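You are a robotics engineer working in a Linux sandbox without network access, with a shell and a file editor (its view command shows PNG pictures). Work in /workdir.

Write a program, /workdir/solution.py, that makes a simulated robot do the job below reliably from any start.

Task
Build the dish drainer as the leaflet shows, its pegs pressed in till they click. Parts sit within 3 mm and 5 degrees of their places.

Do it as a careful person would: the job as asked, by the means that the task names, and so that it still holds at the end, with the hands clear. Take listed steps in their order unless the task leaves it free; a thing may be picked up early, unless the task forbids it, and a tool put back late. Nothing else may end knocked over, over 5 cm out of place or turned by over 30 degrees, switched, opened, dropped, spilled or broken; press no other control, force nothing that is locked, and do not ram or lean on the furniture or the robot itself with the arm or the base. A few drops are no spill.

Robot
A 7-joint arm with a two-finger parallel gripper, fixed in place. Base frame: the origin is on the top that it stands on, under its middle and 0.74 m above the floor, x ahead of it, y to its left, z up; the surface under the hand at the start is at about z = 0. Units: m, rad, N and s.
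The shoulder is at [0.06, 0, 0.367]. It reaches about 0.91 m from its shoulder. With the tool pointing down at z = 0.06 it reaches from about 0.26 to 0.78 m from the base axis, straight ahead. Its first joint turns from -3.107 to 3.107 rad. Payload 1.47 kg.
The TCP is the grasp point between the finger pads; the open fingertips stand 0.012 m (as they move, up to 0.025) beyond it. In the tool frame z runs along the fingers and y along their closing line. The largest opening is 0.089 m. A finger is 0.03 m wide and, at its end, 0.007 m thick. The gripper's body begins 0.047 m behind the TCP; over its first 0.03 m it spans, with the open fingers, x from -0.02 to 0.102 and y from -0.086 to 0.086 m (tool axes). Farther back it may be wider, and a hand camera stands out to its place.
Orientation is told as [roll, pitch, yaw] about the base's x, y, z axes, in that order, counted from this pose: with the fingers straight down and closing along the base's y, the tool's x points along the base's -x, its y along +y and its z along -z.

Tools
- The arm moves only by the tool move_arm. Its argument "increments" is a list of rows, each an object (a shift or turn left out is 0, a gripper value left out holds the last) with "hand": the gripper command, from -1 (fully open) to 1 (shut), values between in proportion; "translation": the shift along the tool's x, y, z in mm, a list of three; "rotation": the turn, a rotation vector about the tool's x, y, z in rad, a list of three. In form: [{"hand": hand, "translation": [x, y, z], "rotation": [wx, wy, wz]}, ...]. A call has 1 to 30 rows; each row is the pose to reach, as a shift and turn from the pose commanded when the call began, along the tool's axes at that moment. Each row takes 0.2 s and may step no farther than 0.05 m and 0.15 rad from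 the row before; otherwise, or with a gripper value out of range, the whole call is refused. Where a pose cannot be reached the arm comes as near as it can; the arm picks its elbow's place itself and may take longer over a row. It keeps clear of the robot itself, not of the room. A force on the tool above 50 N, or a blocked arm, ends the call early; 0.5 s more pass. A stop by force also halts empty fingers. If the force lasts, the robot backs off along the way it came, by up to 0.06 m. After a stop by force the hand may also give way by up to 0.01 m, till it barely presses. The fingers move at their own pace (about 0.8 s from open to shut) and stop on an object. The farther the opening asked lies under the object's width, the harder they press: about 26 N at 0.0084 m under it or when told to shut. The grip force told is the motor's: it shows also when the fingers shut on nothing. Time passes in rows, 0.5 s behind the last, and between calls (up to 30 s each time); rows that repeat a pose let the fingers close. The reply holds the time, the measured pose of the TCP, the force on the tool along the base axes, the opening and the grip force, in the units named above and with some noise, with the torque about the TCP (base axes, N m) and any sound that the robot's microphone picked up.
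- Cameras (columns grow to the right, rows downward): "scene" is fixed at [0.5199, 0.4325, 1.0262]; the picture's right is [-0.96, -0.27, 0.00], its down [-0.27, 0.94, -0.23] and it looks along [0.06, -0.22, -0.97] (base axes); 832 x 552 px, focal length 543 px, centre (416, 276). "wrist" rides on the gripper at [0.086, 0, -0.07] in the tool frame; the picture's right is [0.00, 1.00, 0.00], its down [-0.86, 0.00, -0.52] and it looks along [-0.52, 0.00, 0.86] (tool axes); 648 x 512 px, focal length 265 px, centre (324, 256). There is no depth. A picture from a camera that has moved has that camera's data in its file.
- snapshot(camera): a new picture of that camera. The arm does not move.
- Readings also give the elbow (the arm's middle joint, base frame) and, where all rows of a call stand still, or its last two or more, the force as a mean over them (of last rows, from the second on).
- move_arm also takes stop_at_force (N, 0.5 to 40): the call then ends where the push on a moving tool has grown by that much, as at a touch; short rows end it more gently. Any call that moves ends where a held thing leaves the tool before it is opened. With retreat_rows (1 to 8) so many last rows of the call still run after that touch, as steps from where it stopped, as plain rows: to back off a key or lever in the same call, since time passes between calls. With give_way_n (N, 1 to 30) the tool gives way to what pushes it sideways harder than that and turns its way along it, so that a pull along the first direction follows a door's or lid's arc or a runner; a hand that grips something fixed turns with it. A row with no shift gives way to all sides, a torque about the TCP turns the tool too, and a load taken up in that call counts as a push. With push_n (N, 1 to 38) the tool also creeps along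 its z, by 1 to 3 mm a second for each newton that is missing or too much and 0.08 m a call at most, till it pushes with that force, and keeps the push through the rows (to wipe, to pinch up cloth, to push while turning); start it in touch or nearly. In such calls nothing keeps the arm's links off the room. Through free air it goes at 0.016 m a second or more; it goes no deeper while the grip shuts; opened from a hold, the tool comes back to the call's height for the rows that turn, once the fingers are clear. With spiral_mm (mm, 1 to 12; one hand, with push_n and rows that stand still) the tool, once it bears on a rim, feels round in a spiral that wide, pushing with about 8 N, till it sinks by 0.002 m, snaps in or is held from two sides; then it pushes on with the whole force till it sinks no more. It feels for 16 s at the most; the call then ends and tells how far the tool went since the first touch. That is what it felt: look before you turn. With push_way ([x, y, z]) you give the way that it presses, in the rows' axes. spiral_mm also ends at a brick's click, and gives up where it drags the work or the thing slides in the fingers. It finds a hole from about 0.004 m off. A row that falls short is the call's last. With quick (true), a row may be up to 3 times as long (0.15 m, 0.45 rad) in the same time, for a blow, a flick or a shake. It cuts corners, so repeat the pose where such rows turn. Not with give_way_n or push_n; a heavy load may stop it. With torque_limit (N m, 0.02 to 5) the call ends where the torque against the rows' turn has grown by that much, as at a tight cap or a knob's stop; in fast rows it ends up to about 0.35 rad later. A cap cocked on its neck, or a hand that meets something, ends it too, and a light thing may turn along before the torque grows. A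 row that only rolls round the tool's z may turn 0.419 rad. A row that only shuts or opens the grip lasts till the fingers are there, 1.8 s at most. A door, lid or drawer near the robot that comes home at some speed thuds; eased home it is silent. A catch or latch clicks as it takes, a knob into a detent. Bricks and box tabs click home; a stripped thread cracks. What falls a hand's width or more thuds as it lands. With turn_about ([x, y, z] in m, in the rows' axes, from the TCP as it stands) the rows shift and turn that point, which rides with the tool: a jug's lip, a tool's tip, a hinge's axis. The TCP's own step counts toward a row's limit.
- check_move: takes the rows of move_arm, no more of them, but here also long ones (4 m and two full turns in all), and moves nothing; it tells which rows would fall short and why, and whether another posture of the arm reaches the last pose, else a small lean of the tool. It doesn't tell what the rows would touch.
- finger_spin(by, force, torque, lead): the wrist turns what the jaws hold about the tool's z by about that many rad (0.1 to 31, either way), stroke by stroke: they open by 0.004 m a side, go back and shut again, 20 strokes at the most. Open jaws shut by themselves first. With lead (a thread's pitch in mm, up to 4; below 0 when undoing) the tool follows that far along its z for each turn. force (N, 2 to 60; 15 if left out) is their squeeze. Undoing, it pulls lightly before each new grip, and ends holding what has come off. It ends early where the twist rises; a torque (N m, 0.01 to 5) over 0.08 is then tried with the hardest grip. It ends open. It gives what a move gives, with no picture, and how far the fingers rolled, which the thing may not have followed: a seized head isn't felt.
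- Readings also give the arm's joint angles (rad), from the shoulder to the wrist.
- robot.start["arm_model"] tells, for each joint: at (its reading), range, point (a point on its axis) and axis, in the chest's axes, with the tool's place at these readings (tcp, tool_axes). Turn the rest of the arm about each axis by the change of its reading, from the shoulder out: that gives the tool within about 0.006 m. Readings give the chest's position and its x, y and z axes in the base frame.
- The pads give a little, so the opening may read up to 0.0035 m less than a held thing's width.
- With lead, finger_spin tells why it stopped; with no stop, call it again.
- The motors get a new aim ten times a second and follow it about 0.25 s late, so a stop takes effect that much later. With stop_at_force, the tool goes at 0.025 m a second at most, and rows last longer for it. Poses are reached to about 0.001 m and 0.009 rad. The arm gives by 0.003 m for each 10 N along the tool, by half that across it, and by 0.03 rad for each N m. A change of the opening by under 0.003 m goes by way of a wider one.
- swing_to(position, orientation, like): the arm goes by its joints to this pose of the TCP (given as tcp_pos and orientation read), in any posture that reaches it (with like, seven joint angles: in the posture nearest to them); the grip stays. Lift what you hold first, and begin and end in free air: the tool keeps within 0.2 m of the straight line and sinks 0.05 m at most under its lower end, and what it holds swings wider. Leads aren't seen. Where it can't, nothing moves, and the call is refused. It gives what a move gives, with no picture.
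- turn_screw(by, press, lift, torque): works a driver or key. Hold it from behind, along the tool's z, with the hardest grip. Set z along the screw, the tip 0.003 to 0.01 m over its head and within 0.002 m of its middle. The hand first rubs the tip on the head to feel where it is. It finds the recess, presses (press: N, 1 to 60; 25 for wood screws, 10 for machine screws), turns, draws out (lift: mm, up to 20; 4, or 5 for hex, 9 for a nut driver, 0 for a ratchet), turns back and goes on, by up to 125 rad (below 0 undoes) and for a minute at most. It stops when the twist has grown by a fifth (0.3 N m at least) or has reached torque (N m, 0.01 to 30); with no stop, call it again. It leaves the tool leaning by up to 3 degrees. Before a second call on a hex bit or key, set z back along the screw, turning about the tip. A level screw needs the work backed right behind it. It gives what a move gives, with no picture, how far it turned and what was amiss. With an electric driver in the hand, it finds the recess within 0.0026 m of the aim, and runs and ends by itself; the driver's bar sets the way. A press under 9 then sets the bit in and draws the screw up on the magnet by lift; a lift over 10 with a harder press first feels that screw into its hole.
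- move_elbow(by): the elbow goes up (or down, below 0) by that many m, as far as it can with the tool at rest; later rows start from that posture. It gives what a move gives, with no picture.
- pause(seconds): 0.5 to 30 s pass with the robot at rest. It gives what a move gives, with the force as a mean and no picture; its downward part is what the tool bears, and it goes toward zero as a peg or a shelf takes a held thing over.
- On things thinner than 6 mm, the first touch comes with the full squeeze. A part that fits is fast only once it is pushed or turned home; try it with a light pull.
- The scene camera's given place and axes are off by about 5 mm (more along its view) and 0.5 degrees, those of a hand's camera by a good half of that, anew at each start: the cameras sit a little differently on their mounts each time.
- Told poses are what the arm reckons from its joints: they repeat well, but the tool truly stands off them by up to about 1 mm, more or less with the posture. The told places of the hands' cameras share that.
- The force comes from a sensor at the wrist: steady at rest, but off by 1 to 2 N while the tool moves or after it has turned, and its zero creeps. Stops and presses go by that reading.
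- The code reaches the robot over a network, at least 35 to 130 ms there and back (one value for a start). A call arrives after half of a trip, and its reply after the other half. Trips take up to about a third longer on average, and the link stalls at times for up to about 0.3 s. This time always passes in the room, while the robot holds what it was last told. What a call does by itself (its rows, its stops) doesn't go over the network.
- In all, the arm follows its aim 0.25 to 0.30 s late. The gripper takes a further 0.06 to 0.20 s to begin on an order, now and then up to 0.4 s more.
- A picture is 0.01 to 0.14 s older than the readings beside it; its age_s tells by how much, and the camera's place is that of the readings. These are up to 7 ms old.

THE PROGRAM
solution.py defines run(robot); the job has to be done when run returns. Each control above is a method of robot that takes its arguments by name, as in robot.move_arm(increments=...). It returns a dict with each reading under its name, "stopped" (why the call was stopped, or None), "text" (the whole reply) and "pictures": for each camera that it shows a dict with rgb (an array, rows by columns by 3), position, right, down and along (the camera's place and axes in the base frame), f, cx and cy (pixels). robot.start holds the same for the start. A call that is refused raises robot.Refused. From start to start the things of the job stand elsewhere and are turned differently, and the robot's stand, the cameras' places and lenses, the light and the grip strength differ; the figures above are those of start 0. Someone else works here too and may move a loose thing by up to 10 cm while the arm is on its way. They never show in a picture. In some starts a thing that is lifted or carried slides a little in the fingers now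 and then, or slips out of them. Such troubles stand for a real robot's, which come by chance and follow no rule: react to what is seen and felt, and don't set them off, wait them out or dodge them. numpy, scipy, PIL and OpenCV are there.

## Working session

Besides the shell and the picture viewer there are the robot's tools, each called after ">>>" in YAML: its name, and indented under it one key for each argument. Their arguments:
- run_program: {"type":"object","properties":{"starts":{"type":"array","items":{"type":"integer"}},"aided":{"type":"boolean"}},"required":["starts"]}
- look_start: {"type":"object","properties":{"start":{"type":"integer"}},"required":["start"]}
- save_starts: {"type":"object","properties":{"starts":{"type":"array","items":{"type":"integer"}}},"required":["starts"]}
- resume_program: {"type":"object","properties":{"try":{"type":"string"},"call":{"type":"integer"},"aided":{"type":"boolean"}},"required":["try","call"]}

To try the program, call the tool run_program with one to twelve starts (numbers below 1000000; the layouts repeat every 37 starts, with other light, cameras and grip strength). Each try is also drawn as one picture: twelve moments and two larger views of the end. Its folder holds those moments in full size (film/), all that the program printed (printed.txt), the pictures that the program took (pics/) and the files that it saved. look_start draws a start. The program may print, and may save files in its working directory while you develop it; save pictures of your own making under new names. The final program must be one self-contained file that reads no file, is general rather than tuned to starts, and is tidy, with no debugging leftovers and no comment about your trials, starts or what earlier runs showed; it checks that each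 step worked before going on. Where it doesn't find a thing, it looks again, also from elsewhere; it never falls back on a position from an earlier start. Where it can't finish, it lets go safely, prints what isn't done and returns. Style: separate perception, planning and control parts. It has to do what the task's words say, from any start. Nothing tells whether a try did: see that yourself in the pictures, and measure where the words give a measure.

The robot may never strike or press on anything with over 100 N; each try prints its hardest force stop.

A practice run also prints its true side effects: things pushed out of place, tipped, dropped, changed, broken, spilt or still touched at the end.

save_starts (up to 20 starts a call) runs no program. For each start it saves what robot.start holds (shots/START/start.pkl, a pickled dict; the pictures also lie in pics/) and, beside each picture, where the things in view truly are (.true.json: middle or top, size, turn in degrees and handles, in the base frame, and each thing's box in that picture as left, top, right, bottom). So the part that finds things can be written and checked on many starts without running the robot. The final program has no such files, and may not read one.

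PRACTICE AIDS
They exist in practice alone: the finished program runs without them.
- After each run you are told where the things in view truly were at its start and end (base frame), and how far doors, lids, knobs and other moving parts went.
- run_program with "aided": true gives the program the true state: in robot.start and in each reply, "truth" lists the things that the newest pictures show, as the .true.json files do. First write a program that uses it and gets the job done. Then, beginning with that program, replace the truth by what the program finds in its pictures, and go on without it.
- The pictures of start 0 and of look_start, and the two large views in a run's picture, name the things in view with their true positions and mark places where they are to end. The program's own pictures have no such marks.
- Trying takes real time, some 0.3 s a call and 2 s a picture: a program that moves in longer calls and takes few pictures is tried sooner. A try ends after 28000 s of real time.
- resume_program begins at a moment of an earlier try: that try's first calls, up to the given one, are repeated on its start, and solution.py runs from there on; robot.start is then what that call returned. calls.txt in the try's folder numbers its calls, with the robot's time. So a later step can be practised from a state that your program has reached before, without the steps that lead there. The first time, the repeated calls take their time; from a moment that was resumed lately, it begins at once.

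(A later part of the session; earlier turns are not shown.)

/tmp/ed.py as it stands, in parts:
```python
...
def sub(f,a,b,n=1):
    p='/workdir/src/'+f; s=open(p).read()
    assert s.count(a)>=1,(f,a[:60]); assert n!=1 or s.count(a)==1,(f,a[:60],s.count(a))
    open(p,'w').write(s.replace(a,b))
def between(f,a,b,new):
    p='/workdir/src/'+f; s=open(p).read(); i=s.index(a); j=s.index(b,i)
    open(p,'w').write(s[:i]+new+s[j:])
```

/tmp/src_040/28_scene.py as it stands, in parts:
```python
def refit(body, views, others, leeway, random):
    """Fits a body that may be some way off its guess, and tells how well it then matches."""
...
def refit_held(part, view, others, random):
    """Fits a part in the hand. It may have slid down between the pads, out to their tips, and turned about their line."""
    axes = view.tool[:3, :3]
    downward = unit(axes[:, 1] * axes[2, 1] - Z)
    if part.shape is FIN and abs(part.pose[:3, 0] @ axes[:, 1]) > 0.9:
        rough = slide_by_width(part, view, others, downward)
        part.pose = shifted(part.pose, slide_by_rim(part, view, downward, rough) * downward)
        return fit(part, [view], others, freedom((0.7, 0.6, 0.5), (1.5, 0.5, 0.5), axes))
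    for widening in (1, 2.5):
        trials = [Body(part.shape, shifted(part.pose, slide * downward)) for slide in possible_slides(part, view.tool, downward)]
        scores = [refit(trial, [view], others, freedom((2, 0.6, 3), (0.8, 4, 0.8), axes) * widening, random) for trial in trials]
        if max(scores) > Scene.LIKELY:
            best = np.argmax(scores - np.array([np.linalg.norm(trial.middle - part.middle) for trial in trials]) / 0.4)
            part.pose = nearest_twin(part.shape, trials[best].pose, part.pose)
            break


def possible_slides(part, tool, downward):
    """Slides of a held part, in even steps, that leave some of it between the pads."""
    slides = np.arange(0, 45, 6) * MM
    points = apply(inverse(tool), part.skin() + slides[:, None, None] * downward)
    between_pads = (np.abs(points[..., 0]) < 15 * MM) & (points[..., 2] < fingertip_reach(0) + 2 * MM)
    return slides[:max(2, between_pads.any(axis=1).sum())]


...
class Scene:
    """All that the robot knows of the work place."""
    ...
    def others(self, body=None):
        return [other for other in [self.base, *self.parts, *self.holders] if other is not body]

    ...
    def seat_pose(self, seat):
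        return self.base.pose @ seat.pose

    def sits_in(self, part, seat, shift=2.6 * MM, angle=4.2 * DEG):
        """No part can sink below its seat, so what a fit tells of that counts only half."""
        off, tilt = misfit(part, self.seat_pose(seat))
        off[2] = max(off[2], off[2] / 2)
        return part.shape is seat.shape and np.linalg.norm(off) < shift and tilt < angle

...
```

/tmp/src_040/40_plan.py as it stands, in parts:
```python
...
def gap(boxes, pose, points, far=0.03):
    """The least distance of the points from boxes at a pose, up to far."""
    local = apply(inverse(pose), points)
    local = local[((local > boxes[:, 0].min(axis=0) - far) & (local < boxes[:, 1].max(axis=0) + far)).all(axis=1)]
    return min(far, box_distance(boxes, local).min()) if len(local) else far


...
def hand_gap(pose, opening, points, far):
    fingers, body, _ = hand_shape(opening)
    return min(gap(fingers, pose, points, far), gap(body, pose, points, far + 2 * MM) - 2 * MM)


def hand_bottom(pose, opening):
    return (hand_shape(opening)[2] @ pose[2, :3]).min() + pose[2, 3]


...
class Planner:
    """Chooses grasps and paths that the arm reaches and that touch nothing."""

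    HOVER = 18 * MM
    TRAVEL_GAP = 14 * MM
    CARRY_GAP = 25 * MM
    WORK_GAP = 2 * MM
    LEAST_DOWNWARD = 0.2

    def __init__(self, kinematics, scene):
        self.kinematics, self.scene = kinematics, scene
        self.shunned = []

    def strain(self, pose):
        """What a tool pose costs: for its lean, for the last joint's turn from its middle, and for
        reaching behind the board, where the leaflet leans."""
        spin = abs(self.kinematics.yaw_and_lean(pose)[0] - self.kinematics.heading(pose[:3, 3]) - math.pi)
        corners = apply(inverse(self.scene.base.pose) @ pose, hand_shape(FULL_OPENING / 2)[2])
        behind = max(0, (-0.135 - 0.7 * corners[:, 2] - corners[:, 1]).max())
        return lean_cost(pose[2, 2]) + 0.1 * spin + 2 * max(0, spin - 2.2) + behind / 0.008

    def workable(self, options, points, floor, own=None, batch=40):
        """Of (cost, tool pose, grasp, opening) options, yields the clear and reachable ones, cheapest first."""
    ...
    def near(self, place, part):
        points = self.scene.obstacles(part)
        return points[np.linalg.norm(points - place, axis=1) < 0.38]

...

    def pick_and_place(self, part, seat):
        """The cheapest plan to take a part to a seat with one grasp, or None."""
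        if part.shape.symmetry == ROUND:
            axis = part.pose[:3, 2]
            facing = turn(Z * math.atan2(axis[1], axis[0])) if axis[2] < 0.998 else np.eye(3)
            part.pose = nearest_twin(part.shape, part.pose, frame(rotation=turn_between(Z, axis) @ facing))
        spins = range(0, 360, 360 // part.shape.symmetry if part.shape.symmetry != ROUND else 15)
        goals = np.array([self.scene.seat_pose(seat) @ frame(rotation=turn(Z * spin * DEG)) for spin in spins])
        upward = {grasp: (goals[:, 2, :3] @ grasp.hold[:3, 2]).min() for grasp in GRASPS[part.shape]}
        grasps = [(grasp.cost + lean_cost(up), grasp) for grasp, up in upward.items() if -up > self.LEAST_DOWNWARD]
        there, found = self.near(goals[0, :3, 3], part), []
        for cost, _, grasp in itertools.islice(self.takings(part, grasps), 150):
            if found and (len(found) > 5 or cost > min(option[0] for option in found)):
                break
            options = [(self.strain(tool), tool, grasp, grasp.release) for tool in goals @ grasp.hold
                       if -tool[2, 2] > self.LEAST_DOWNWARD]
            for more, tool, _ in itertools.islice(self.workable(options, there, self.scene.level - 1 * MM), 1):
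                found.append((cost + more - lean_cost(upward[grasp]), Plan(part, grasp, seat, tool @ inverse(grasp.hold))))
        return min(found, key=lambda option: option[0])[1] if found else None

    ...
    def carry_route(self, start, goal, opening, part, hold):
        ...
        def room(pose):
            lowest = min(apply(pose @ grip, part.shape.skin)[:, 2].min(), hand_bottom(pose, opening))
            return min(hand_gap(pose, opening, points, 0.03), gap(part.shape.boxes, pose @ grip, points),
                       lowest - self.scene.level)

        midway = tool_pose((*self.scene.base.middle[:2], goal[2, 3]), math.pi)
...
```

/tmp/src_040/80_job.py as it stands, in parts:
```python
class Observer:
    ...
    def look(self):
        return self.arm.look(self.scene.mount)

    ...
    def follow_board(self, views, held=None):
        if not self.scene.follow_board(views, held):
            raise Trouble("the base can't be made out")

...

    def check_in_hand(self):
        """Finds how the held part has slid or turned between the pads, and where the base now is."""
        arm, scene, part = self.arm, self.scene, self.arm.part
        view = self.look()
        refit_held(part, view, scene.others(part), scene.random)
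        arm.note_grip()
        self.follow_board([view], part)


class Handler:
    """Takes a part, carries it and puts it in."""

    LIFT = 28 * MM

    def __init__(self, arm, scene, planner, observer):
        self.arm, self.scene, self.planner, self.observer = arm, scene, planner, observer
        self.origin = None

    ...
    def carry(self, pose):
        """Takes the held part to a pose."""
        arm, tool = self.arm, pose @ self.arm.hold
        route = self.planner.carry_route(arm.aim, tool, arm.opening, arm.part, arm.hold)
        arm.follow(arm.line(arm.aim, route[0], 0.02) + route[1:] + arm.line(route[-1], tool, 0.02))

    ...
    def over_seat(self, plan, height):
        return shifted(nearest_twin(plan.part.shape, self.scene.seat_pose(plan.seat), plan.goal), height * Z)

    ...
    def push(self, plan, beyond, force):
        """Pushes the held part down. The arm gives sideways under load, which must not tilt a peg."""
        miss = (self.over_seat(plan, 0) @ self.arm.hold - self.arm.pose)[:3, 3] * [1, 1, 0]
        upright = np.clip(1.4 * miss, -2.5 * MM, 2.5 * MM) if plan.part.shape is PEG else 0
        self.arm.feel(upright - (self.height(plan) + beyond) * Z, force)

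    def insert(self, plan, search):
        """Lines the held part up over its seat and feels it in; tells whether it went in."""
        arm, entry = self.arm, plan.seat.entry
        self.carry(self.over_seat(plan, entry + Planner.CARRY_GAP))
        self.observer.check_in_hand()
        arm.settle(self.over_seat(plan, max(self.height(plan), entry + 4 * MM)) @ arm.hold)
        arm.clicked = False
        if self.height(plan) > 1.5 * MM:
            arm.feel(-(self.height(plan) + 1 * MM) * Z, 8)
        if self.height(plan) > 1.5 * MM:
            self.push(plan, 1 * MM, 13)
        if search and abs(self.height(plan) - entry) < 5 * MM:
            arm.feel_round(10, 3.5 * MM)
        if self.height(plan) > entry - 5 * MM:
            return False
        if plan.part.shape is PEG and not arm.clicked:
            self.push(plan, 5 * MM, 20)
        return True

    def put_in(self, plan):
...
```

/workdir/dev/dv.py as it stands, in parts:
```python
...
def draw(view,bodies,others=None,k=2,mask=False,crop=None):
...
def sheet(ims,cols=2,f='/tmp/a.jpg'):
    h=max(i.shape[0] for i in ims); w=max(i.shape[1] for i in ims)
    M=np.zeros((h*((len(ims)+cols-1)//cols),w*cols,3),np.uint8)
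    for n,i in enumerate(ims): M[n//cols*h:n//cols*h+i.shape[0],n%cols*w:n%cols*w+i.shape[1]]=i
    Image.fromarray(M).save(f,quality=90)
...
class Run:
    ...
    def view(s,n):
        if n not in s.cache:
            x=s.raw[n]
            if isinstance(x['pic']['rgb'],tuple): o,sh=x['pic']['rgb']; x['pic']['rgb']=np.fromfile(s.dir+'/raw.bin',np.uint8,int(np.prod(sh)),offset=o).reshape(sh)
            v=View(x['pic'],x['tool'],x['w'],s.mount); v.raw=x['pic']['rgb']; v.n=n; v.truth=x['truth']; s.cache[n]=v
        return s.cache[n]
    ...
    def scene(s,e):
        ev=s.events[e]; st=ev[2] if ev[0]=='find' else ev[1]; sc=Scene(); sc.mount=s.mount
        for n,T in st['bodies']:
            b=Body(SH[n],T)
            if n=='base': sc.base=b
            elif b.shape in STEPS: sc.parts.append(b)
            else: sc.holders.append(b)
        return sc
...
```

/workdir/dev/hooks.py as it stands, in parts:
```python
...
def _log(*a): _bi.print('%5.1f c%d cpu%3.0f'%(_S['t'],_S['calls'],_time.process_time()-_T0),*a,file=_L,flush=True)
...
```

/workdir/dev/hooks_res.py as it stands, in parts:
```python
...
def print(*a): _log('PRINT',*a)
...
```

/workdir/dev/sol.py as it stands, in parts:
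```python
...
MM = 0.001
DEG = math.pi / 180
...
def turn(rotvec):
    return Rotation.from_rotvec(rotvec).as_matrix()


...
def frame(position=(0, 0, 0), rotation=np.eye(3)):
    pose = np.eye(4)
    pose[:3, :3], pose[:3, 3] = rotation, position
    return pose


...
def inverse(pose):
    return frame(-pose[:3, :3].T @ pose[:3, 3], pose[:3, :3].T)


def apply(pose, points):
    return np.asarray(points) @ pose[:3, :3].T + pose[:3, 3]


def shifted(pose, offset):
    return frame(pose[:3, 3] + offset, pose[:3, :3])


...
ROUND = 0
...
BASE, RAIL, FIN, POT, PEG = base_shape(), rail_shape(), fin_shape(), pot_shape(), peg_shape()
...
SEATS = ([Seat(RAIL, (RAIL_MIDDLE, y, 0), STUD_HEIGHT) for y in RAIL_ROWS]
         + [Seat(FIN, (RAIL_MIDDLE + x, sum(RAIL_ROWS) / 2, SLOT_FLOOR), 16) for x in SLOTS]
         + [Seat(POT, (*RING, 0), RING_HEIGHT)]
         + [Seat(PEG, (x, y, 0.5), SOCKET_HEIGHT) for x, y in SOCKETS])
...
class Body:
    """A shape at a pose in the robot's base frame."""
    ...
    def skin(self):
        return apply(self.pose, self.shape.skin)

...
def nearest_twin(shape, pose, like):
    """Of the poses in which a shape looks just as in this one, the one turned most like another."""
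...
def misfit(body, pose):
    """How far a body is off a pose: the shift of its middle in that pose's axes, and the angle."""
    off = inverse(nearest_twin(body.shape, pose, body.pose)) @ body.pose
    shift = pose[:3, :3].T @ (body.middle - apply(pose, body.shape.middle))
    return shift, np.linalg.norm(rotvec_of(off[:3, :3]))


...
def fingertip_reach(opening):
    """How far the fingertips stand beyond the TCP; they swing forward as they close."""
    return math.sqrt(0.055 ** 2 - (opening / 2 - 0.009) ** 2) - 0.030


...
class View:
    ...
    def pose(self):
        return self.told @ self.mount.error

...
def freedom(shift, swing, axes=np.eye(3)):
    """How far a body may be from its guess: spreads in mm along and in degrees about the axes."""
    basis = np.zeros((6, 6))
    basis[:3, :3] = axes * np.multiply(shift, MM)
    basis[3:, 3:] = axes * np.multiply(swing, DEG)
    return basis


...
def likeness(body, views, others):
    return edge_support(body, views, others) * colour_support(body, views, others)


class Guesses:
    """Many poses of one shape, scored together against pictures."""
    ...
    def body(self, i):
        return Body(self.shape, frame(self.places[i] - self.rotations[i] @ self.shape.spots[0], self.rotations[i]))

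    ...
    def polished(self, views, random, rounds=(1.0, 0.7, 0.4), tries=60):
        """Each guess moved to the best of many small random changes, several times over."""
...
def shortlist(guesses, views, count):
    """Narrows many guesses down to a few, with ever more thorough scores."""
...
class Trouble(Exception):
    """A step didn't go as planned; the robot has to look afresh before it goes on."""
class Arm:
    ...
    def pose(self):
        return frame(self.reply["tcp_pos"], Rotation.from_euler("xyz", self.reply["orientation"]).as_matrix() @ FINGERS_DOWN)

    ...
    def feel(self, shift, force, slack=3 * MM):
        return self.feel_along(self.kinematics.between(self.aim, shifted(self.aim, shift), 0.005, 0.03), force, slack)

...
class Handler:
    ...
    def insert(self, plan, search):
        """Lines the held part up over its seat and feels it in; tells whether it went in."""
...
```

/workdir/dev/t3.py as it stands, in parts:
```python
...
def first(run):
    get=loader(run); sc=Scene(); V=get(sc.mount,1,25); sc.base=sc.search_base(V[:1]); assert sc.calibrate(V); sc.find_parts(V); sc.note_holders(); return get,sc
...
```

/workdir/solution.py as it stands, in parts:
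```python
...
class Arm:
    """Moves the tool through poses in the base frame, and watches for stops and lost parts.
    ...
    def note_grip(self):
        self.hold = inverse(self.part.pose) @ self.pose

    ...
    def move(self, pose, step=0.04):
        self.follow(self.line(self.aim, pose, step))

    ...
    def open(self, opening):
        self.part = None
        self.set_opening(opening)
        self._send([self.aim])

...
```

```bash
cd /workdir; cat > /tmp/e1.py <<'E'
import sys; sys.path.insert(0,'/tmp')
from ed import *
between('28_scene.py','    for widening in (1, 2.5):','def possible_slides','''    leeway, slides = freedom((2, 0.6, 3), (0.8, 4, 0.8), axes), possible_slides(part, view.tool, downward)
    trials = [Body(part.shape, shifted(part.pose, slide * downward)) for slide in slides]
    scores = [refit(trial, [view], others, leeway, random) for trial in trials]
    if max(scores) < Scene.CLEAR:
        guesses = shortlist(swung_guesses(part, view.tool, slides[-1] * downward, random), [view], 6).polished([view], random)
        trials += [guesses.body(i) for i in range(len(guesses.places))]
        scores += [refit(trial, [view], others, leeway * 2, random) for trial in trials[len(scores):]]
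    if max(scores) > Scene.LIKELY:
        best = np.argmax(scores - np.array([np.linalg.norm(trial.middle - part.middle) for trial in trials]) / 0.4)
        part.pose = nearest_twin(part.shape, trials[best].pose, part.pose)


def swung_guesses(part, tool, longest_slide, random, count=20000):
    """Poses of a held part that has slid, and swung about the pads' line as it does when it catches on something."""
    pivot = apply(tool, Z * (fingertip_reach(0) - 10 * MM))
    shifts = random.random((count, 1)) * longest_slide + (random.normal(size=(count, 3)) * [6, 1, 3] * MM) @ tool[:3, :3].T
    swings = turn((random.normal(size=(count, 3)) * [2, 28, 2] * DEG) @ tool[:3, :3].T)
    arms = apply(part.pose, part.shape.spots[0]) + shifts - pivot
    return Guesses(part.shape, pivot + (swings @ arms[..., None])[..., 0], swings @ part.pose[:3, :3])


''')
sub('28_scene.py','and turned about their line','and swung about their line')
E
python3 /tmp/e1.py; cd dev; cat > t12.py <<'E'
from t3 import *
ims=[]
for run,calls in (('044_start2020',(167,173)),('044_start2022',(172,178))):
    get,sc=first(run)
    pot=[p for p in sc.parts if p.shape is POT][0]
    for shape in (RAIL,FIN):
        for p,s in zip([p for p in sc.parts if p.shape is shape],[s for s in SEATS if s.shape is shape]): p.pose=sc.seat_pose(s)
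    seat=[s for s in SEATS if s.shape is POT][0]
    hold=None
    for call in calls:
        v=get(sc.mount,call,w=0.0577)[0]
        if hold is None: hold=inverse(shifted(sc.seat_pose(seat),0.035*Z))@v.tool
        P0=v.tool@inverse(hold)
        for seed in range(6):
            pot.pose=P0; t=time.time(); refit_held(pot,v,sc.others(pot),np.random.default_rng(seed))
            print(run,call,seed,np.round((pot.middle-apply(P0,POT.middle))*1000,1),'tilt %.1f'%(math.acos(min(1,pot.pose[2,2]))/DEG),'%.2f'%likeness(pot,[v],sc.others(pot)),'low %.1f'%(pot.skin()[:,2].min()*1000),'%.1fs'%(time.time()-t))
            if seed<1: ims.append(draw(v,[pot],sc.others(pot),k=2,crop=(220,130,430,420)))
sheet(ims,4)
E
./py t12.py
```

```text
044_start2020 167 0 [-26.6 -27.5 -24.4] tilt 31.4 0.71 low 25.3 1.5s
044_start2020 167 1 [-26.7 -27.6 -24.4] tilt 31.4 0.71 low 25.3 1.4s
044_start2020 167 2 [-26.7 -27.6 -24.4] tilt 31.4 0.72 low 25.3 1.4s
044_start2020 167 3 [-26.6 -27.5 -24.4] tilt 31.4 0.72 low 25.3 1.4s
044_start2020 167 4 [-26.7 -27.5 -24.4] tilt 31.4 0.72 low 25.4 1.4s
044_start2020 167 5 [-26.7 -27.6 -24.4] tilt 31.4 0.71 low 25.4 1.4s
044_start2020 173 0 [-32.4 -33.3 -16.9] tilt 46.2 0.70 low 35.6 1.3s
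044_start2020 173 1 [-32.3 -33.3 -16.9] tilt 46.2 0.71 low 35.6 1.2s
044_start2020 173 2 [-32.4 -33.1 -16.9] tilt 46.1 0.70 low 35.6 1.2s
044_start2020 173 3 [-32.4 -33.2 -17. ] tilt 46.2 0.70 low 35.6 1.3s
044_start2020 173 4 [-32.2 -33.3 -16.9] tilt 46.2 0.71 low 35.6 1.3s
044_start2020 173 5 [-32.3 -33.2 -16.9] tilt 46.2 0.71 low 35.6 1.3s
044_start2022 172 0 [-23.1   6.8 -25.2] tilt 39.2 0.76 low 24.5 1.4s
044_start2022 172 1 [-20.3   6.6 -26.3] tilt 35.3 0.76 low 23.0 1.4s
044_start2022 172 2 [-19.8   5.9 -26.5] tilt 34.4 0.77 low 22.7 1.4s
044_start2022 172 3 [-20.3   3.9 -26.5] tilt 34.3 0.72 low 22.8 1.4s
044_start2022 172 4 [-19.9   6.7 -26.4] tilt 34.9 0.75 low 22.9 1.4s
044_start2022 172 5 [-19.5   3.9 -26.8] tilt 33.3 0.71 low 22.4 1.4s
044_start2022 178 0 [-23.6   5.4 -25.2] tilt 35.5 0.76 low 55.1 1.6s
044_start2022 178 1 [-23.7   5.1 -25.2] tilt 35.5 0.75 low 55.1 1.4s
044_start2022 178 2 [-23.6   5.5 -25.2] tilt 35.5 0.74 low 55.1 1.5s
044_start2022 178 3 [-23.6   5.3 -25.2] tilt 35.5 0.76 low 55.2 1.4s
044_start2022 178 4 [-23.6   5.4 -25.1] tilt 35.5 0.75 low 55.2 1.4s
044_start2022 178 5 [-23.7   5.1 -25.2] tilt 35.4 0.75 low 55.1 1.4s
```

View /tmp/a.jpg

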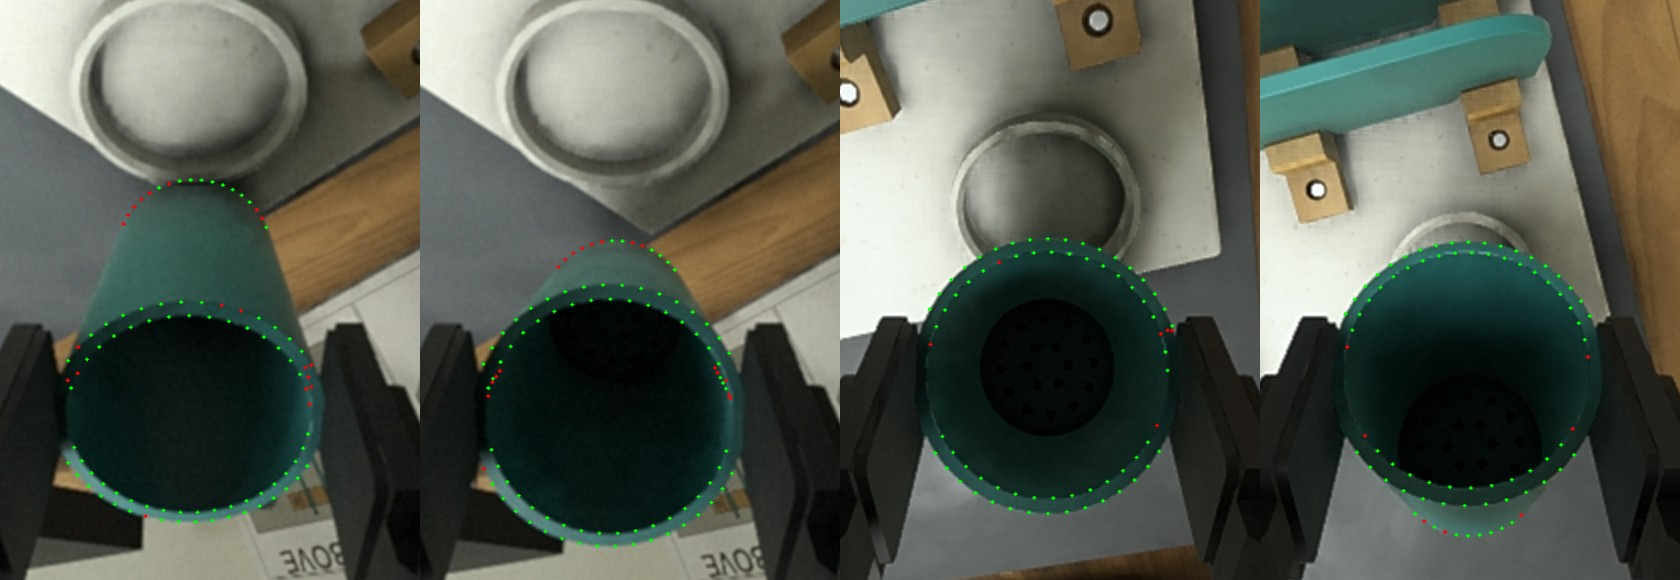

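```bash
cd /workdir; grep -n -A8 "def sits_in" src/28_scene.py; cat > /tmp/e2.py <<'E'
import sys; sys.path.insert(0,'/tmp')
from ed import *
sub('40_plan.py','''    CARRY_GAP = 25 * MM
''','''    CARRY_GAP = 25 * MM
    # Room under a carried part: as much as it can slide down between the pads and still be held.
    SLIDE_ROOM = {RAIL: 25 * MM, FIN: 33 * MM, POT: 40 * MM, PEG: 25 * MM}
''')
sub('40_plan.py','''    def pick_and_place(self, part, seat):''','''    def goals(self, shape, seat):
        """The poses, all alike to look at, in which a part can sit in a seat."""
        spins = range(0, 360, 360 // shape.symmetry if shape.symmetry != ROUND else 15)
        return np.array([self.scene.seat_pose(seat) @ frame(rotation=turn(Z * spin * DEG)) for spin in spins])

    def leavings(self, tools, grasp, points):
        """Of tool poses that seat a part, yields the workable ones."""
        options = [(self.strain(tool), tool, grasp, grasp.release) for tool in tools if -tool[2, 2] > self.LEAST_DOWNWARD]
        return self.workable(options, points, self.scene.level - 1 * MM)

    def new_goal(self, plan, hold):
        """The best turn in which to seat a part that has come to lie otherwise in the hand."""
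        goals = self.goals(plan.part.shape, plan.seat)
        for _, tool, _ in self.leavings(goals @ hold, plan.grasp, self.near(goals[0, :3, 3], plan.part)):
            return tool @ inverse(hold)
        raise Trouble(f"the {plan.part.shape.name} can't be seated as it lies in the fingers")

    def pick_and_place(self, part, seat):''')
sub('40_plan.py','''        spins = range(0, 360, 360 // part.shape.symmetry if part.shape.symmetry != ROUND else 15)
        goals = np.array([self.scene.seat_pose(seat) @ frame(rotation=turn(Z * spin * DEG)) for spin in spins])
''','''        goals = self.goals(part.shape, seat)
''')
sub('40_plan.py','''            options = [(self.strain(tool), tool, grasp, grasp.release) for tool in goals @ grasp.hold
                       if -tool[2, 2] > self.LEAST_DOWNWARD]
            for more, tool, _ in itertools.islice(self.workable(options, there, self.scene.level - 1 * MM), 1):
''','''            for more, tool, _ in itertools.islice(self.leavings(goals @ grasp.hold, grasp, there), 1):
''')
sub('40_plan.py','''            lowest = min(apply(pose @ grip, part.shape.skin)[:, 2].min(), hand_bottom(pose, opening))
            return min(hand_gap(pose, opening, points, 0.03), gap(part.shape.boxes, pose @ grip, points),
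                       lowest - self.scene.level)
''','''            sagged = shifted(pose @ grip, (self.CARRY_GAP - self.SLIDE_ROOM[part.shape]) * Z)
            lowest = min(apply(sagged, part.shape.skin)[:, 2].min(), hand_bottom(pose, opening))
            return min(hand_gap(pose, opening, points, 0.03), gap(part.shape.boxes, sagged, points), lowest - self.scene.level)
''')
sub('80_job.py','''    def insert(self, plan, search):''','''    def hover(self, plan):
        """Takes the held part over its seat. One that has swung in the fingers is raised clear and lined up anew."""
        for _ in range(3):
            above = self.over_seat(plan, plan.seat.entry + Planner.SLIDE_ROOM[plan.part.shape])
            self.carry(above)
            self.observer.check_in_hand()
            if misfit(plan.part, above)[1] < 12 * DEG:
                return
            self.arm.feel(self.LIFT * Z, 12)
            self.observer.check_in_hand()
            plan.goal = self.planner.new_goal(plan, self.arm.hold)
        raise Trouble(f"the {plan.part.shape.name} keeps swinging in the fingers")

    def insert(self, plan, search):''')
sub('80_job.py','''        self.carry(self.over_seat(plan, entry + Planner.CARRY_GAP))
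        self.observer.check_in_hand()
        arm.settle''','''        self.hover(plan)
        arm.settle''')
sub('80_job.py','''        if plan.part.shape is PEG and not arm.clicked:
            self.push(plan, 5 * MM, 20)
        return True
''','''        if plan.part.shape is POT:  # It may have swung aside on the ring instead of sinking in.
            self.observer.check_in_hand()
            return self.scene.sits_in(plan.part, plan.seat, 8 * MM, 10 * DEG)
        if plan.part.shape is PEG and not arm.clicked:
            self.push(plan, 5 * MM, 20)
        return True
''')
E
grep -ln "def insert" src/*; python3 /tmp/e2.py; sed -n '/def follow_board(self, views, held=None)/,/^    def /p' src/28_scene.py
```

```text
135:    def sits_in(self, part, seat, shift=2.6 * MM, angle=4.2 * DEG):
136-        """No part can sink below its seat, so what a fit tells of that counts only half."""
137-        off, tilt = misfit(part, self.seat_pose(seat))
138-        off[2] = max(off[2], off[2] / 2)
139-        return part.shape is seat.shape and np.linalg.norm(off) < shift and tilt < angle
140-
141-    def open_seats(self, shape):
142-        return [seat for seat in SEATS if seat.shape is shape and not any(self.sits_in(p, seat) for p in self.parts)]
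143-
src/80_job.py
    def follow_board(self, views, held=None):
        """Finds the base in fresh views. Its board is loose, and all that stands on it goes along.

        The base is judged by its edges alone, as the arm's shadow may lie on it.
        """
        def refitted(pose, leeway):
            base, change = Body(BASE, pose), pose @ inverse(self.base.pose)
            others = [body if body is held else Body(body.shape, change @ body.pose) for body in self.others(self.base)]
            refit(base, views, others, leeway, self.random)
            return edge_support(base, views, others), base.pose

        near, far = freedom((1.5, 1.5, 0.5), (0, 0, 0.25)), freedom((7, 7, 0.5), (0, 0, 1))
        options = [refitted(self.base.pose, near)]
        if options[0][0] < self.SURE:
            starts = [shifted(self.base.pose, np.array([x, y, 0]) * MM) for x in (0, -22, 22, -44, 44) for y in (0, -22, 22)]
            starts += [base.pose for base in [self.search_base(views)]
                       if base and np.linalg.norm(base.middle - self.base.middle) < 0.13]
            options += [refitted(refitted(pose, far)[1], near) for pose in starts]
        score, pose = max(options, key=lambda option: option[0] + 0.15 * (option is options[0]))
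        if score < self.LIKELY:
            return False
        change = pose @ inverse(self.base.pose)
        for body in self.others(held):
            body.pose = squared_up(change @ body.pose)
        return True

    def recheck(self, views, least):
```

```bash
cd /workdir; cat > /tmp/e3.py <<'E'
import sys; sys.path.insert(0,'/tmp')
from ed import *
between('80_job.py','    def check_in_hand(self):','class Handler','''    def check_grip(self):
        """Finds how the held part has slid or swung between the pads; gives the view that showed it."""
        arm, scene, view = self.arm, self.scene, self.look()
        refit_held(arm.part, view, scene.others(arm.part), scene.random)
        arm.note_grip()
        return view

    def check_over_seat(self):
        self.follow_board([self.check_grip()], self.arm.part)


''')
sub('80_job.py','''            self.carry(above)
            self.observer.check_in_hand()''','''            self.carry(above)
            self.observer.check_over_seat()''')
sub('80_job.py','self.observer.check_in_hand()','self.observer.check_grip()',n=2)
E
python3 /tmp/e3.py; grep -n "check_in_hand" src/* dev/hooks.py; cd dev; cat > inj_sl.py <<'E'

# ---------------------------------------------------------------- injected slides (development only)
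_SL={'done':set(),'low':None}
_close0=Arm.close
def _close(arm,part,grasp,hold,opening=0.0):
    if _SL['low'] is None:
        _SL['low']=int(arm.robot.start['pictures']['wrist']['rgb'].astype(np.int64).sum())%3>0
        if _SL['low']: Planner.SLIDE_ROOM[POT]=0.022
        _log('INJ low',_SL['low'])
    n=part.shape.name
    if n not in _SL['done'] and (part.shape is POT or part.shape is FIN and abs(grasp.cant)<0.05 and grasp.depth>0.029):
        _SL['done'].add(n); arm.move(shifted(arm.aim,(0.030 if part.shape is POT else 0.024)*Z),step=0.01); _log('INJ slide',n)
    return _close0(arm,part,grasp,hold,opening)
Arm.close=_close
E
cat hooks.py inj_sl.py > hooks_sl.py; ./py build.py hooks_sl.py; ./py -c "import ast;ast.parse(open('/workdir/solution.py').read())"
```

```text
(no output)
```

>>> run_program:
  starts: [2020,2022,2010,2006,2015,2023]
  aided: true

```text
start 2020: the program ran to its end; ended at 394 s after 284 calls; force stops 0; side effects: none; picture: runs/047_start2020/film.png
truly, at the start (base frame, m): slotted rail middle [0.33, 0.13, 0.022], turned -90.0 degrees; slotted rail middle [0.275, 0.146, 0.022], turned 92.0 degrees; plate fin middle [0.87, 0.145, 0.048], turned -180.0 degrees; plate fin middle [0.836, 0.145, 0.048], turned -180.0 degrees; plate fin middle [0.802, 0.145, 0.048], turned -180.0 degrees; plate fin middle [0.768, 0.145, 0.048], turned -180.0 degrees; plate fin middle [0.734, 0.145, 0.048], turned -180.0 degrees; cutlery pot middle [0.198, 0.105, 0.056], turned -180.0 degrees; cup peg middle [0.43, 0.282, 0.054], turned -180.0 degrees; cup peg middle [0.372, 0.282, 0.054], turned -180.0 degrees; cup peg middle [0.314, 0.282, 0.054], turned -180.0 degrees; cup peg middle [0.256, 0.282, 0.054], turned -180.0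 degrees; cup peg middle [0.198, 0.282, 0.054], turned -180.0 degrees; dish drainer leaflet middle [0.438, -0.158, 0.133], turned -172.0 degrees; drainer base middle [0.53, 0.13, 0.024], turned -180.0 degrees; grey work board middle [0.53, 0.165, 0.016], turned -180.0 degrees
truly, at the end (base frame, m): slotted rail middle [0.57, 0.058, 0.037], turned 180.0 degrees; slotted rail middle [0.57, 0.139, 0.037], turned -180.0 degrees; plate fin middle [0.638, 0.099, 0.066], turned 180.0 degrees; plate fin middle [0.604, 0.099, 0.066], turned 180.0 degrees; plate fin middle [0.57, 0.099, 0.066], turned 180.0 degrees; plate fin middle [0.536, 0.099, 0.066], turned 180.0 degrees; plate fin middle [0.502, 0.099, 0.066], turned 180.0 degrees; cutlery pot middle [0.42, 0.09, 0.071], turned 130.0 degrees; cup peg middle [0.646, 0.204, 0.069], turned 163.0 degrees; cup peg middle [0.589, 0.204, 0.069], turned 161.0 degrees; cup peg middle [0.531, 0.204, 0.069], turned 165.0 degrees; cup peg middle [0.473, 0.204, 0.069], turned 151.0 degrees; cup peg middle [0.415, 0.204, 0.069], turned 151.0 degrees; drainer base middle [0.53, 0.13, 0.024], turned -180.0 degrees; grey work board middle [0.53, 0.165, 0.016], turned -180.0 degrees; dish drainer leaflet middle [0.438, -0.158, 0.133], turned -172.0 degrees

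start 2022: the program ran to its end; ended at 426 s after 303 calls; force stops 0; side effects: none; picture: runs/047_start2022/film.png
truly, at the start (base frame, m): slotted rail middle [0.343, -0.084, 0.022], turned 89.0 degrees; slotted rail middle [0.272, -0.02, 0.022], turned -90.0 degrees; plate fin middle [0.87, -0.005, 0.048], turned -180.0 degrees; plate fin middle [0.836, -0.005, 0.048], turned -180.0 degrees; plate fin middle [0.802, -0.005, 0.048], turned -180.0 degrees; plate fin middle [0.768, -0.005, 0.048], turned -180.0 degrees; plate fin middle [0.734, -0.005, 0.048], turned -180.0 degrees; cutlery pot middle [0.225, 0.197, 0.052], turned -87.0 degrees; cup peg middle [0.43, 0.132, 0.054], turned -180.0 degrees; cup peg middle [0.372, 0.132, 0.054], turned -180.0 degrees; cup peg middle [0.314, 0.132, 0.054], turned -180.0 degrees; cup peg middle [0.256, 0.132, 0.054], turned -180.0 degrees; cup peg middle [0.198, 0.132, 0.054], turned -180.0 degrees; dish drainer leaflet middle [0.431, -0.34, 0.133], turned -174.0 degrees
truly, at the end (base frame, m): slotted rail middle [0.57, -0.012, 0.037], turned 180.0 degrees; slotted rail middle [0.57, -0.092, 0.037], turned 0.0 degrees; plate fin middle [0.639, -0.052, 0.066], turned 180.0 degrees; plate fin middle [0.605, -0.051, 0.066], turned 180.0 degrees; plate fin middle [0.571, -0.052, 0.066], turned 180.0 degrees; plate fin middle [0.537, -0.051, 0.066], turned 180.0 degrees; plate fin middle [0.502, -0.052, 0.066], turned 180.0 degrees; cutlery pot middle [0.42, -0.06, 0.071], turned -108.0 degrees; cup peg middle [0.646, 0.054, 0.069], turned 166.0 degrees; cup peg middle [0.588, 0.054, 0.069], turned 149.0 degrees; cup peg middle [0.531, 0.054, 0.069], turned 149.0 degrees; cup peg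 middle [0.473, 0.054, 0.069], turned 148.0 degrees; cup peg middle [0.414, 0.054, 0.069], turned 151.0 degrees; drainer base middle [0.53, -0.02, 0.024], turned -180.0 degrees; grey work board middle [0.53, 0.015, 0.016], turned -180.0 degrees; dish drainer leaflet middle [0.431, -0.34, 0.133], turned -174.0 degrees

start 2010: the program ran to its end; ended at 414 s after 293 calls; force stops 0; side effects: none; picture: runs/047_start2010/film.png
truly, at the start (base frame, m): slotted rail middle [0.33, -0.02, 0.022], turned -90.0 degrees; slotted rail middle [0.272, -0.02, 0.022], turned -90.0 degrees; plate fin middle [0.87, -0.005, 0.048], turned -180.0 degrees; plate fin middle [0.836, -0.005, 0.048], turned -180.0 degrees; plate fin middle [0.802, -0.005, 0.048], turned -180.0 degrees; plate fin middle [0.768, -0.005, 0.048], turned -180.0 degrees; plate fin middle [0.734, -0.005, 0.048], turned -180.0 degrees; cutlery pot middle [0.198, -0.045, 0.056], turned -180.0 degrees; cup peg middle [0.43, 0.132, 0.054], turned -180.0 degrees; cup peg middle [0.372, 0.132, 0.054], turned -180.0 degrees; cup peg middle [0.314, 0.132, 0.054], turned -180.0 degrees; cup peg middle [0.256, 0.132, 0.054], turned -180.0 degrees; cup peg middle [0.198, 0.132, 0.054], turned -180.0 degrees; drainer base middle [0.53, -0.02, 0.024], turned -180.0 degrees; grey work board middle [0.53, 0.015, 0.016], turned -180.0 degrees
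truly, at the end (base frame, m): slotted rail middle [0.571, -0.092, 0.037], turned 0.0 degrees; slotted rail middle [0.571, -0.012, 0.037], turned 0.0 degrees; plate fin middle [0.639, -0.051, 0.066], turned 180.0 degrees; plate fin middle [0.605, -0.052, 0.066], turned -180.0 degrees; plate fin middle [0.571, -0.052, 0.066], turned -180.0 degrees; plate fin middle [0.537, -0.051, 0.066], turned -180.0 degrees; plate fin middle [0.503, -0.052, 0.066], turned 180.0 degrees; cutlery pot middle [0.421, -0.06, 0.071], turned 176.0 degrees; cup peg middle [0.646, 0.054, 0.069], turned 166.0 degrees; cup peg middle [0.589, 0.054, 0.069], turned 148.0 degrees; cup peg middle [0.53, 0.054, 0.069], turned 149.0 degrees; cup peg middle [0.473, 0.054, 0.069], turned 149.0 degrees; cup peg middle [0.415, 0.054, 0.069], turned 150.0 degrees; drainer base middle [0.53, -0.02, 0.024], turned -180.0 degrees; grey work board middle [0.53, 0.015, 0.016], turned -180.0 degrees; dish drainer leaflet middle [0.595, -0.306, 0.133], turned -172.0 degrees

start 2006: the program ran to its end; ended at 446 s after 314 calls; force stops 0; side effects: none; picture: runs/047_start2006/film.png
truly, at the start (base frame, m): slotted rail middle [0.33, 0.08, 0.022], turned -90.0 degrees; slotted rail middle [0.272, 0.08, 0.022], turned -90.0 degrees; plate fin middle [0.87, 0.095, 0.048], turned -180.0 degrees; plate fin middle [0.836, 0.095, 0.048], turned -180.0 degrees; plate fin middle [0.802, 0.095, 0.048], turned -180.0 degrees; plate fin middle [0.768, 0.095, 0.048], turned -180.0 degrees; plate fin middle [0.734, 0.095, 0.048], turned -180.0 degrees; cutlery pot middle [0.198, 0.055, 0.056], turned -180.0 degrees; cup peg middle [0.43, 0.232, 0.054], turned -180.0 degrees; cup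 peg middle [0.372, 0.232, 0.054], turned -180.0 degrees; cup peg middle [0.314, 0.232, 0.054], turned -180.0 degrees; cup peg middle [0.256, 0.232, 0.054], turned -180.0 degrees; cup peg middle [0.198, 0.232, 0.054], turned -180.0 degrees; drainer base middle [0.53, 0.08, 0.024], turned -180.0 degrees; grey work board middle [0.53, 0.115, 0.016], turned -180.0 degrees; dish drainer leaflet middle [0.628, -0.221, 0.133], turned 169.0 degrees
truly, at the end (base frame, m): slotted rail middle [0.57, 0.009, 0.037], turned 180.0 degrees; slotted rail middle [0.57, 0.089, 0.037], turned -180.0 degrees; plate fin middle [0.638, 0.049, 0.066], turned -180.0 degrees; plate fin middle [0.604, 0.049, 0.066], turned -180.0 degrees; plate fin middle [0.57, 0.049, 0.066], turned -180.0 degrees; plate fin middle [0.536, 0.049, 0.066], turned -180.0 degrees; plate fin middle [0.502, 0.049, 0.066], turned -180.0 degrees; cutlery pot middle [0.42, 0.041, 0.071], turned 105.0 degrees; cup peg middle [0.646, 0.154, 0.069], turned 164.0 degrees; cup peg middle [0.588, 0.154, 0.069], turned 165.0 degrees; cup peg middle [0.53, 0.154, 0.069], turned 150.0 degrees; cup peg middle [0.472, 0.154, 0.069], turned 151.0 degrees; cup peg middle [0.415, 0.154, 0.069], turned 153.0 degrees; drainer base middle [0.53, 0.08, 0.024], turned 180.0 degrees; grey work board middle [0.53, 0.115, 0.016], turned -180.0 degrees; dish drainer leaflet middle [0.628, -0.221, 0.133], turned 169.0 degrees

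start 2015: the program ran to its end; ended at 432 s after 289 calls; force stops 0; side effects: none; picture: runs/047_start2015/film.png
truly, at the start (base frame, m): slotted rail middle [0.33, 0.03, 0.022], turned -90.0 degrees; slotted rail middle [0.273, -0.024, 0.022], turned 100.0 degrees; plate fin middle [0.87, 0.045, 0.048], turned -180.0 degrees; plate fin middle [0.836, 0.045, 0.048], turned -180.0 degrees; plate fin middle [0.802, 0.045, 0.048], turned -180.0 degrees; plate fin middle [0.768, 0.045, 0.048], turned -180.0 degrees; plate fin middle [0.734, 0.045, 0.048], turned -180.0 degrees; cutlery pot middle [0.198, 0.005, 0.056], turned -180.0 degrees; cup peg middle [0.43, 0.182, 0.054], turned -180.0 degrees; cup peg middle [0.372, 0.182, 0.054], turned -180.0 degrees; cup peg middle [0.314, 0.182, 0.054], turned -180.0 degrees; cup peg middle [0.256, 0.182, 0.054], turned -180.0 degrees; cup peg middle [0.198, 0.182, 0.054], turned -180.0 degrees; grey work board middle [0.53, 0.065, 0.016], turned -180.0 degrees; drainer base middle [0.53, 0.03, 0.024], turned -180.0 degrees
truly, at the end (base frame, m): slotted rail middle [0.57, -0.042, 0.037], turned -180.0 degrees; slotted rail middle [0.57, 0.039, 0.037], turned 0.0 degrees; plate fin middle [0.638, -0.002, 0.066], turned 180.0 degrees; plate fin middle [0.604, -0.001, 0.066], turned -180.0 degrees; plate fin middle [0.57, -0.001, 0.066], turned -180.0 degrees; plate fin middle [0.536, -0.001, 0.066], turned -180.0 degrees; plate fin middle [0.502, -0.001, 0.066], turned -180.0 degrees; cutlery pot middle [0.421, -0.011, 0.071], turned 135.0 degrees; cup peg middle [0.646, 0.104, 0.069], turned 165.0 degrees; cup peg middle [0.589, 0.104, 0.069], turned 164.0 degrees; cup peg middle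 [0.53, 0.104, 0.069], turned 164.0 degrees; cup peg middle [0.472, 0.104, 0.069], turned 150.0 degrees; cup peg middle [0.415, 0.105, 0.069], turned 137.0 degrees; drainer base middle [0.53, 0.03, 0.024], turned 180.0 degrees; grey work board middle [0.53, 0.065, 0.016], turned -180.0 degrees; dish drainer leaflet middle [0.581, -0.272, 0.133], turned 171.0 degrees

start 2023: the program ran to its end; ended at 487 s after 324 calls; force stops 0; side effects: none; picture: runs/047_start2023/film.png
truly, at the start (base frame, m): slotted rail middle [0.33, 0.08, 0.022], turned -90.0 degrees; slotted rail middle [0.272, 0.08, 0.022], turned -90.0 degrees; plate fin middle [0.87, 0.095, 0.048], turned -180.0 degrees; plate fin middle [0.836, 0.095, 0.048], turned -180.0 degrees; plate fin middle [0.802, 0.095, 0.048], turned -180.0 degrees; plate fin middle [0.768, 0.095, 0.048], turned -180.0 degrees; plate fin middle [0.734, 0.095, 0.048], turned -180.0 degrees; cutlery pot middle [0.198, 0.055, 0.056], turned -180.0 degrees; cup peg middle [0.43, 0.232, 0.054], turned -180.0 degrees; cup peg middle [0.372, 0.232, 0.054], turned -180.0 degrees; cup peg middle [0.314, 0.232, 0.054], turned -180.0 degrees; cup peg middle [0.256, 0.232, 0.054], turned -180.0 degrees; cup peg middle [0.198, 0.232, 0.054], turned -180.0 degrees; dish drainer leaflet middle [0.599, -0.179, 0.133], turned 179.0 degrees; drainer base middle [0.53, 0.08, 0.024], turned -180.0 degrees; grey work board middle [0.53, 0.115, 0.016], turned -180.0 degrees
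truly, at the end (base frame, m): slotted rail middle [0.571, 0.008, 0.037], turned -180.0 degrees; slotted rail middle [0.57, 0.089, 0.037], turned 0.0 degrees; plate fin middle [0.639, 0.049, 0.066], turned -180.0 degrees; plate fin middle [0.605, 0.049, 0.066], turned -180.0 degrees; plate fin middle [0.57, 0.049, 0.066], turned -180.0 degrees; plate fin middle [0.537, 0.049, 0.066], turned -180.0 degrees; plate fin middle [0.502, 0.049, 0.066], turned -180.0 degrees; cutlery pot middle [0.42, 0.04, 0.071], turned 169.0 degrees; cup peg middle [0.646, 0.154, 0.069], turned 165.0 degrees; cup peg middle [0.588, 0.154, 0.069], turned 164.0 degrees; cup peg middle [0.53, 0.154, 0.069], turned 151.0 degrees; cup peg middle [0.472, 0.154, 0.069], turned 150.0 degrees; cup peg middle [0.415, 0.154, 0.069], turned 150.0 degrees; drainer base middle [0.53, 0.08, 0.024], turned -180.0 degrees; grey work board middle [0.53, 0.115, 0.016], turned -180.0 degrees; dish drainer leaflet middle [0.599, -0.179, 0.133], turned 179.0 degrees
```

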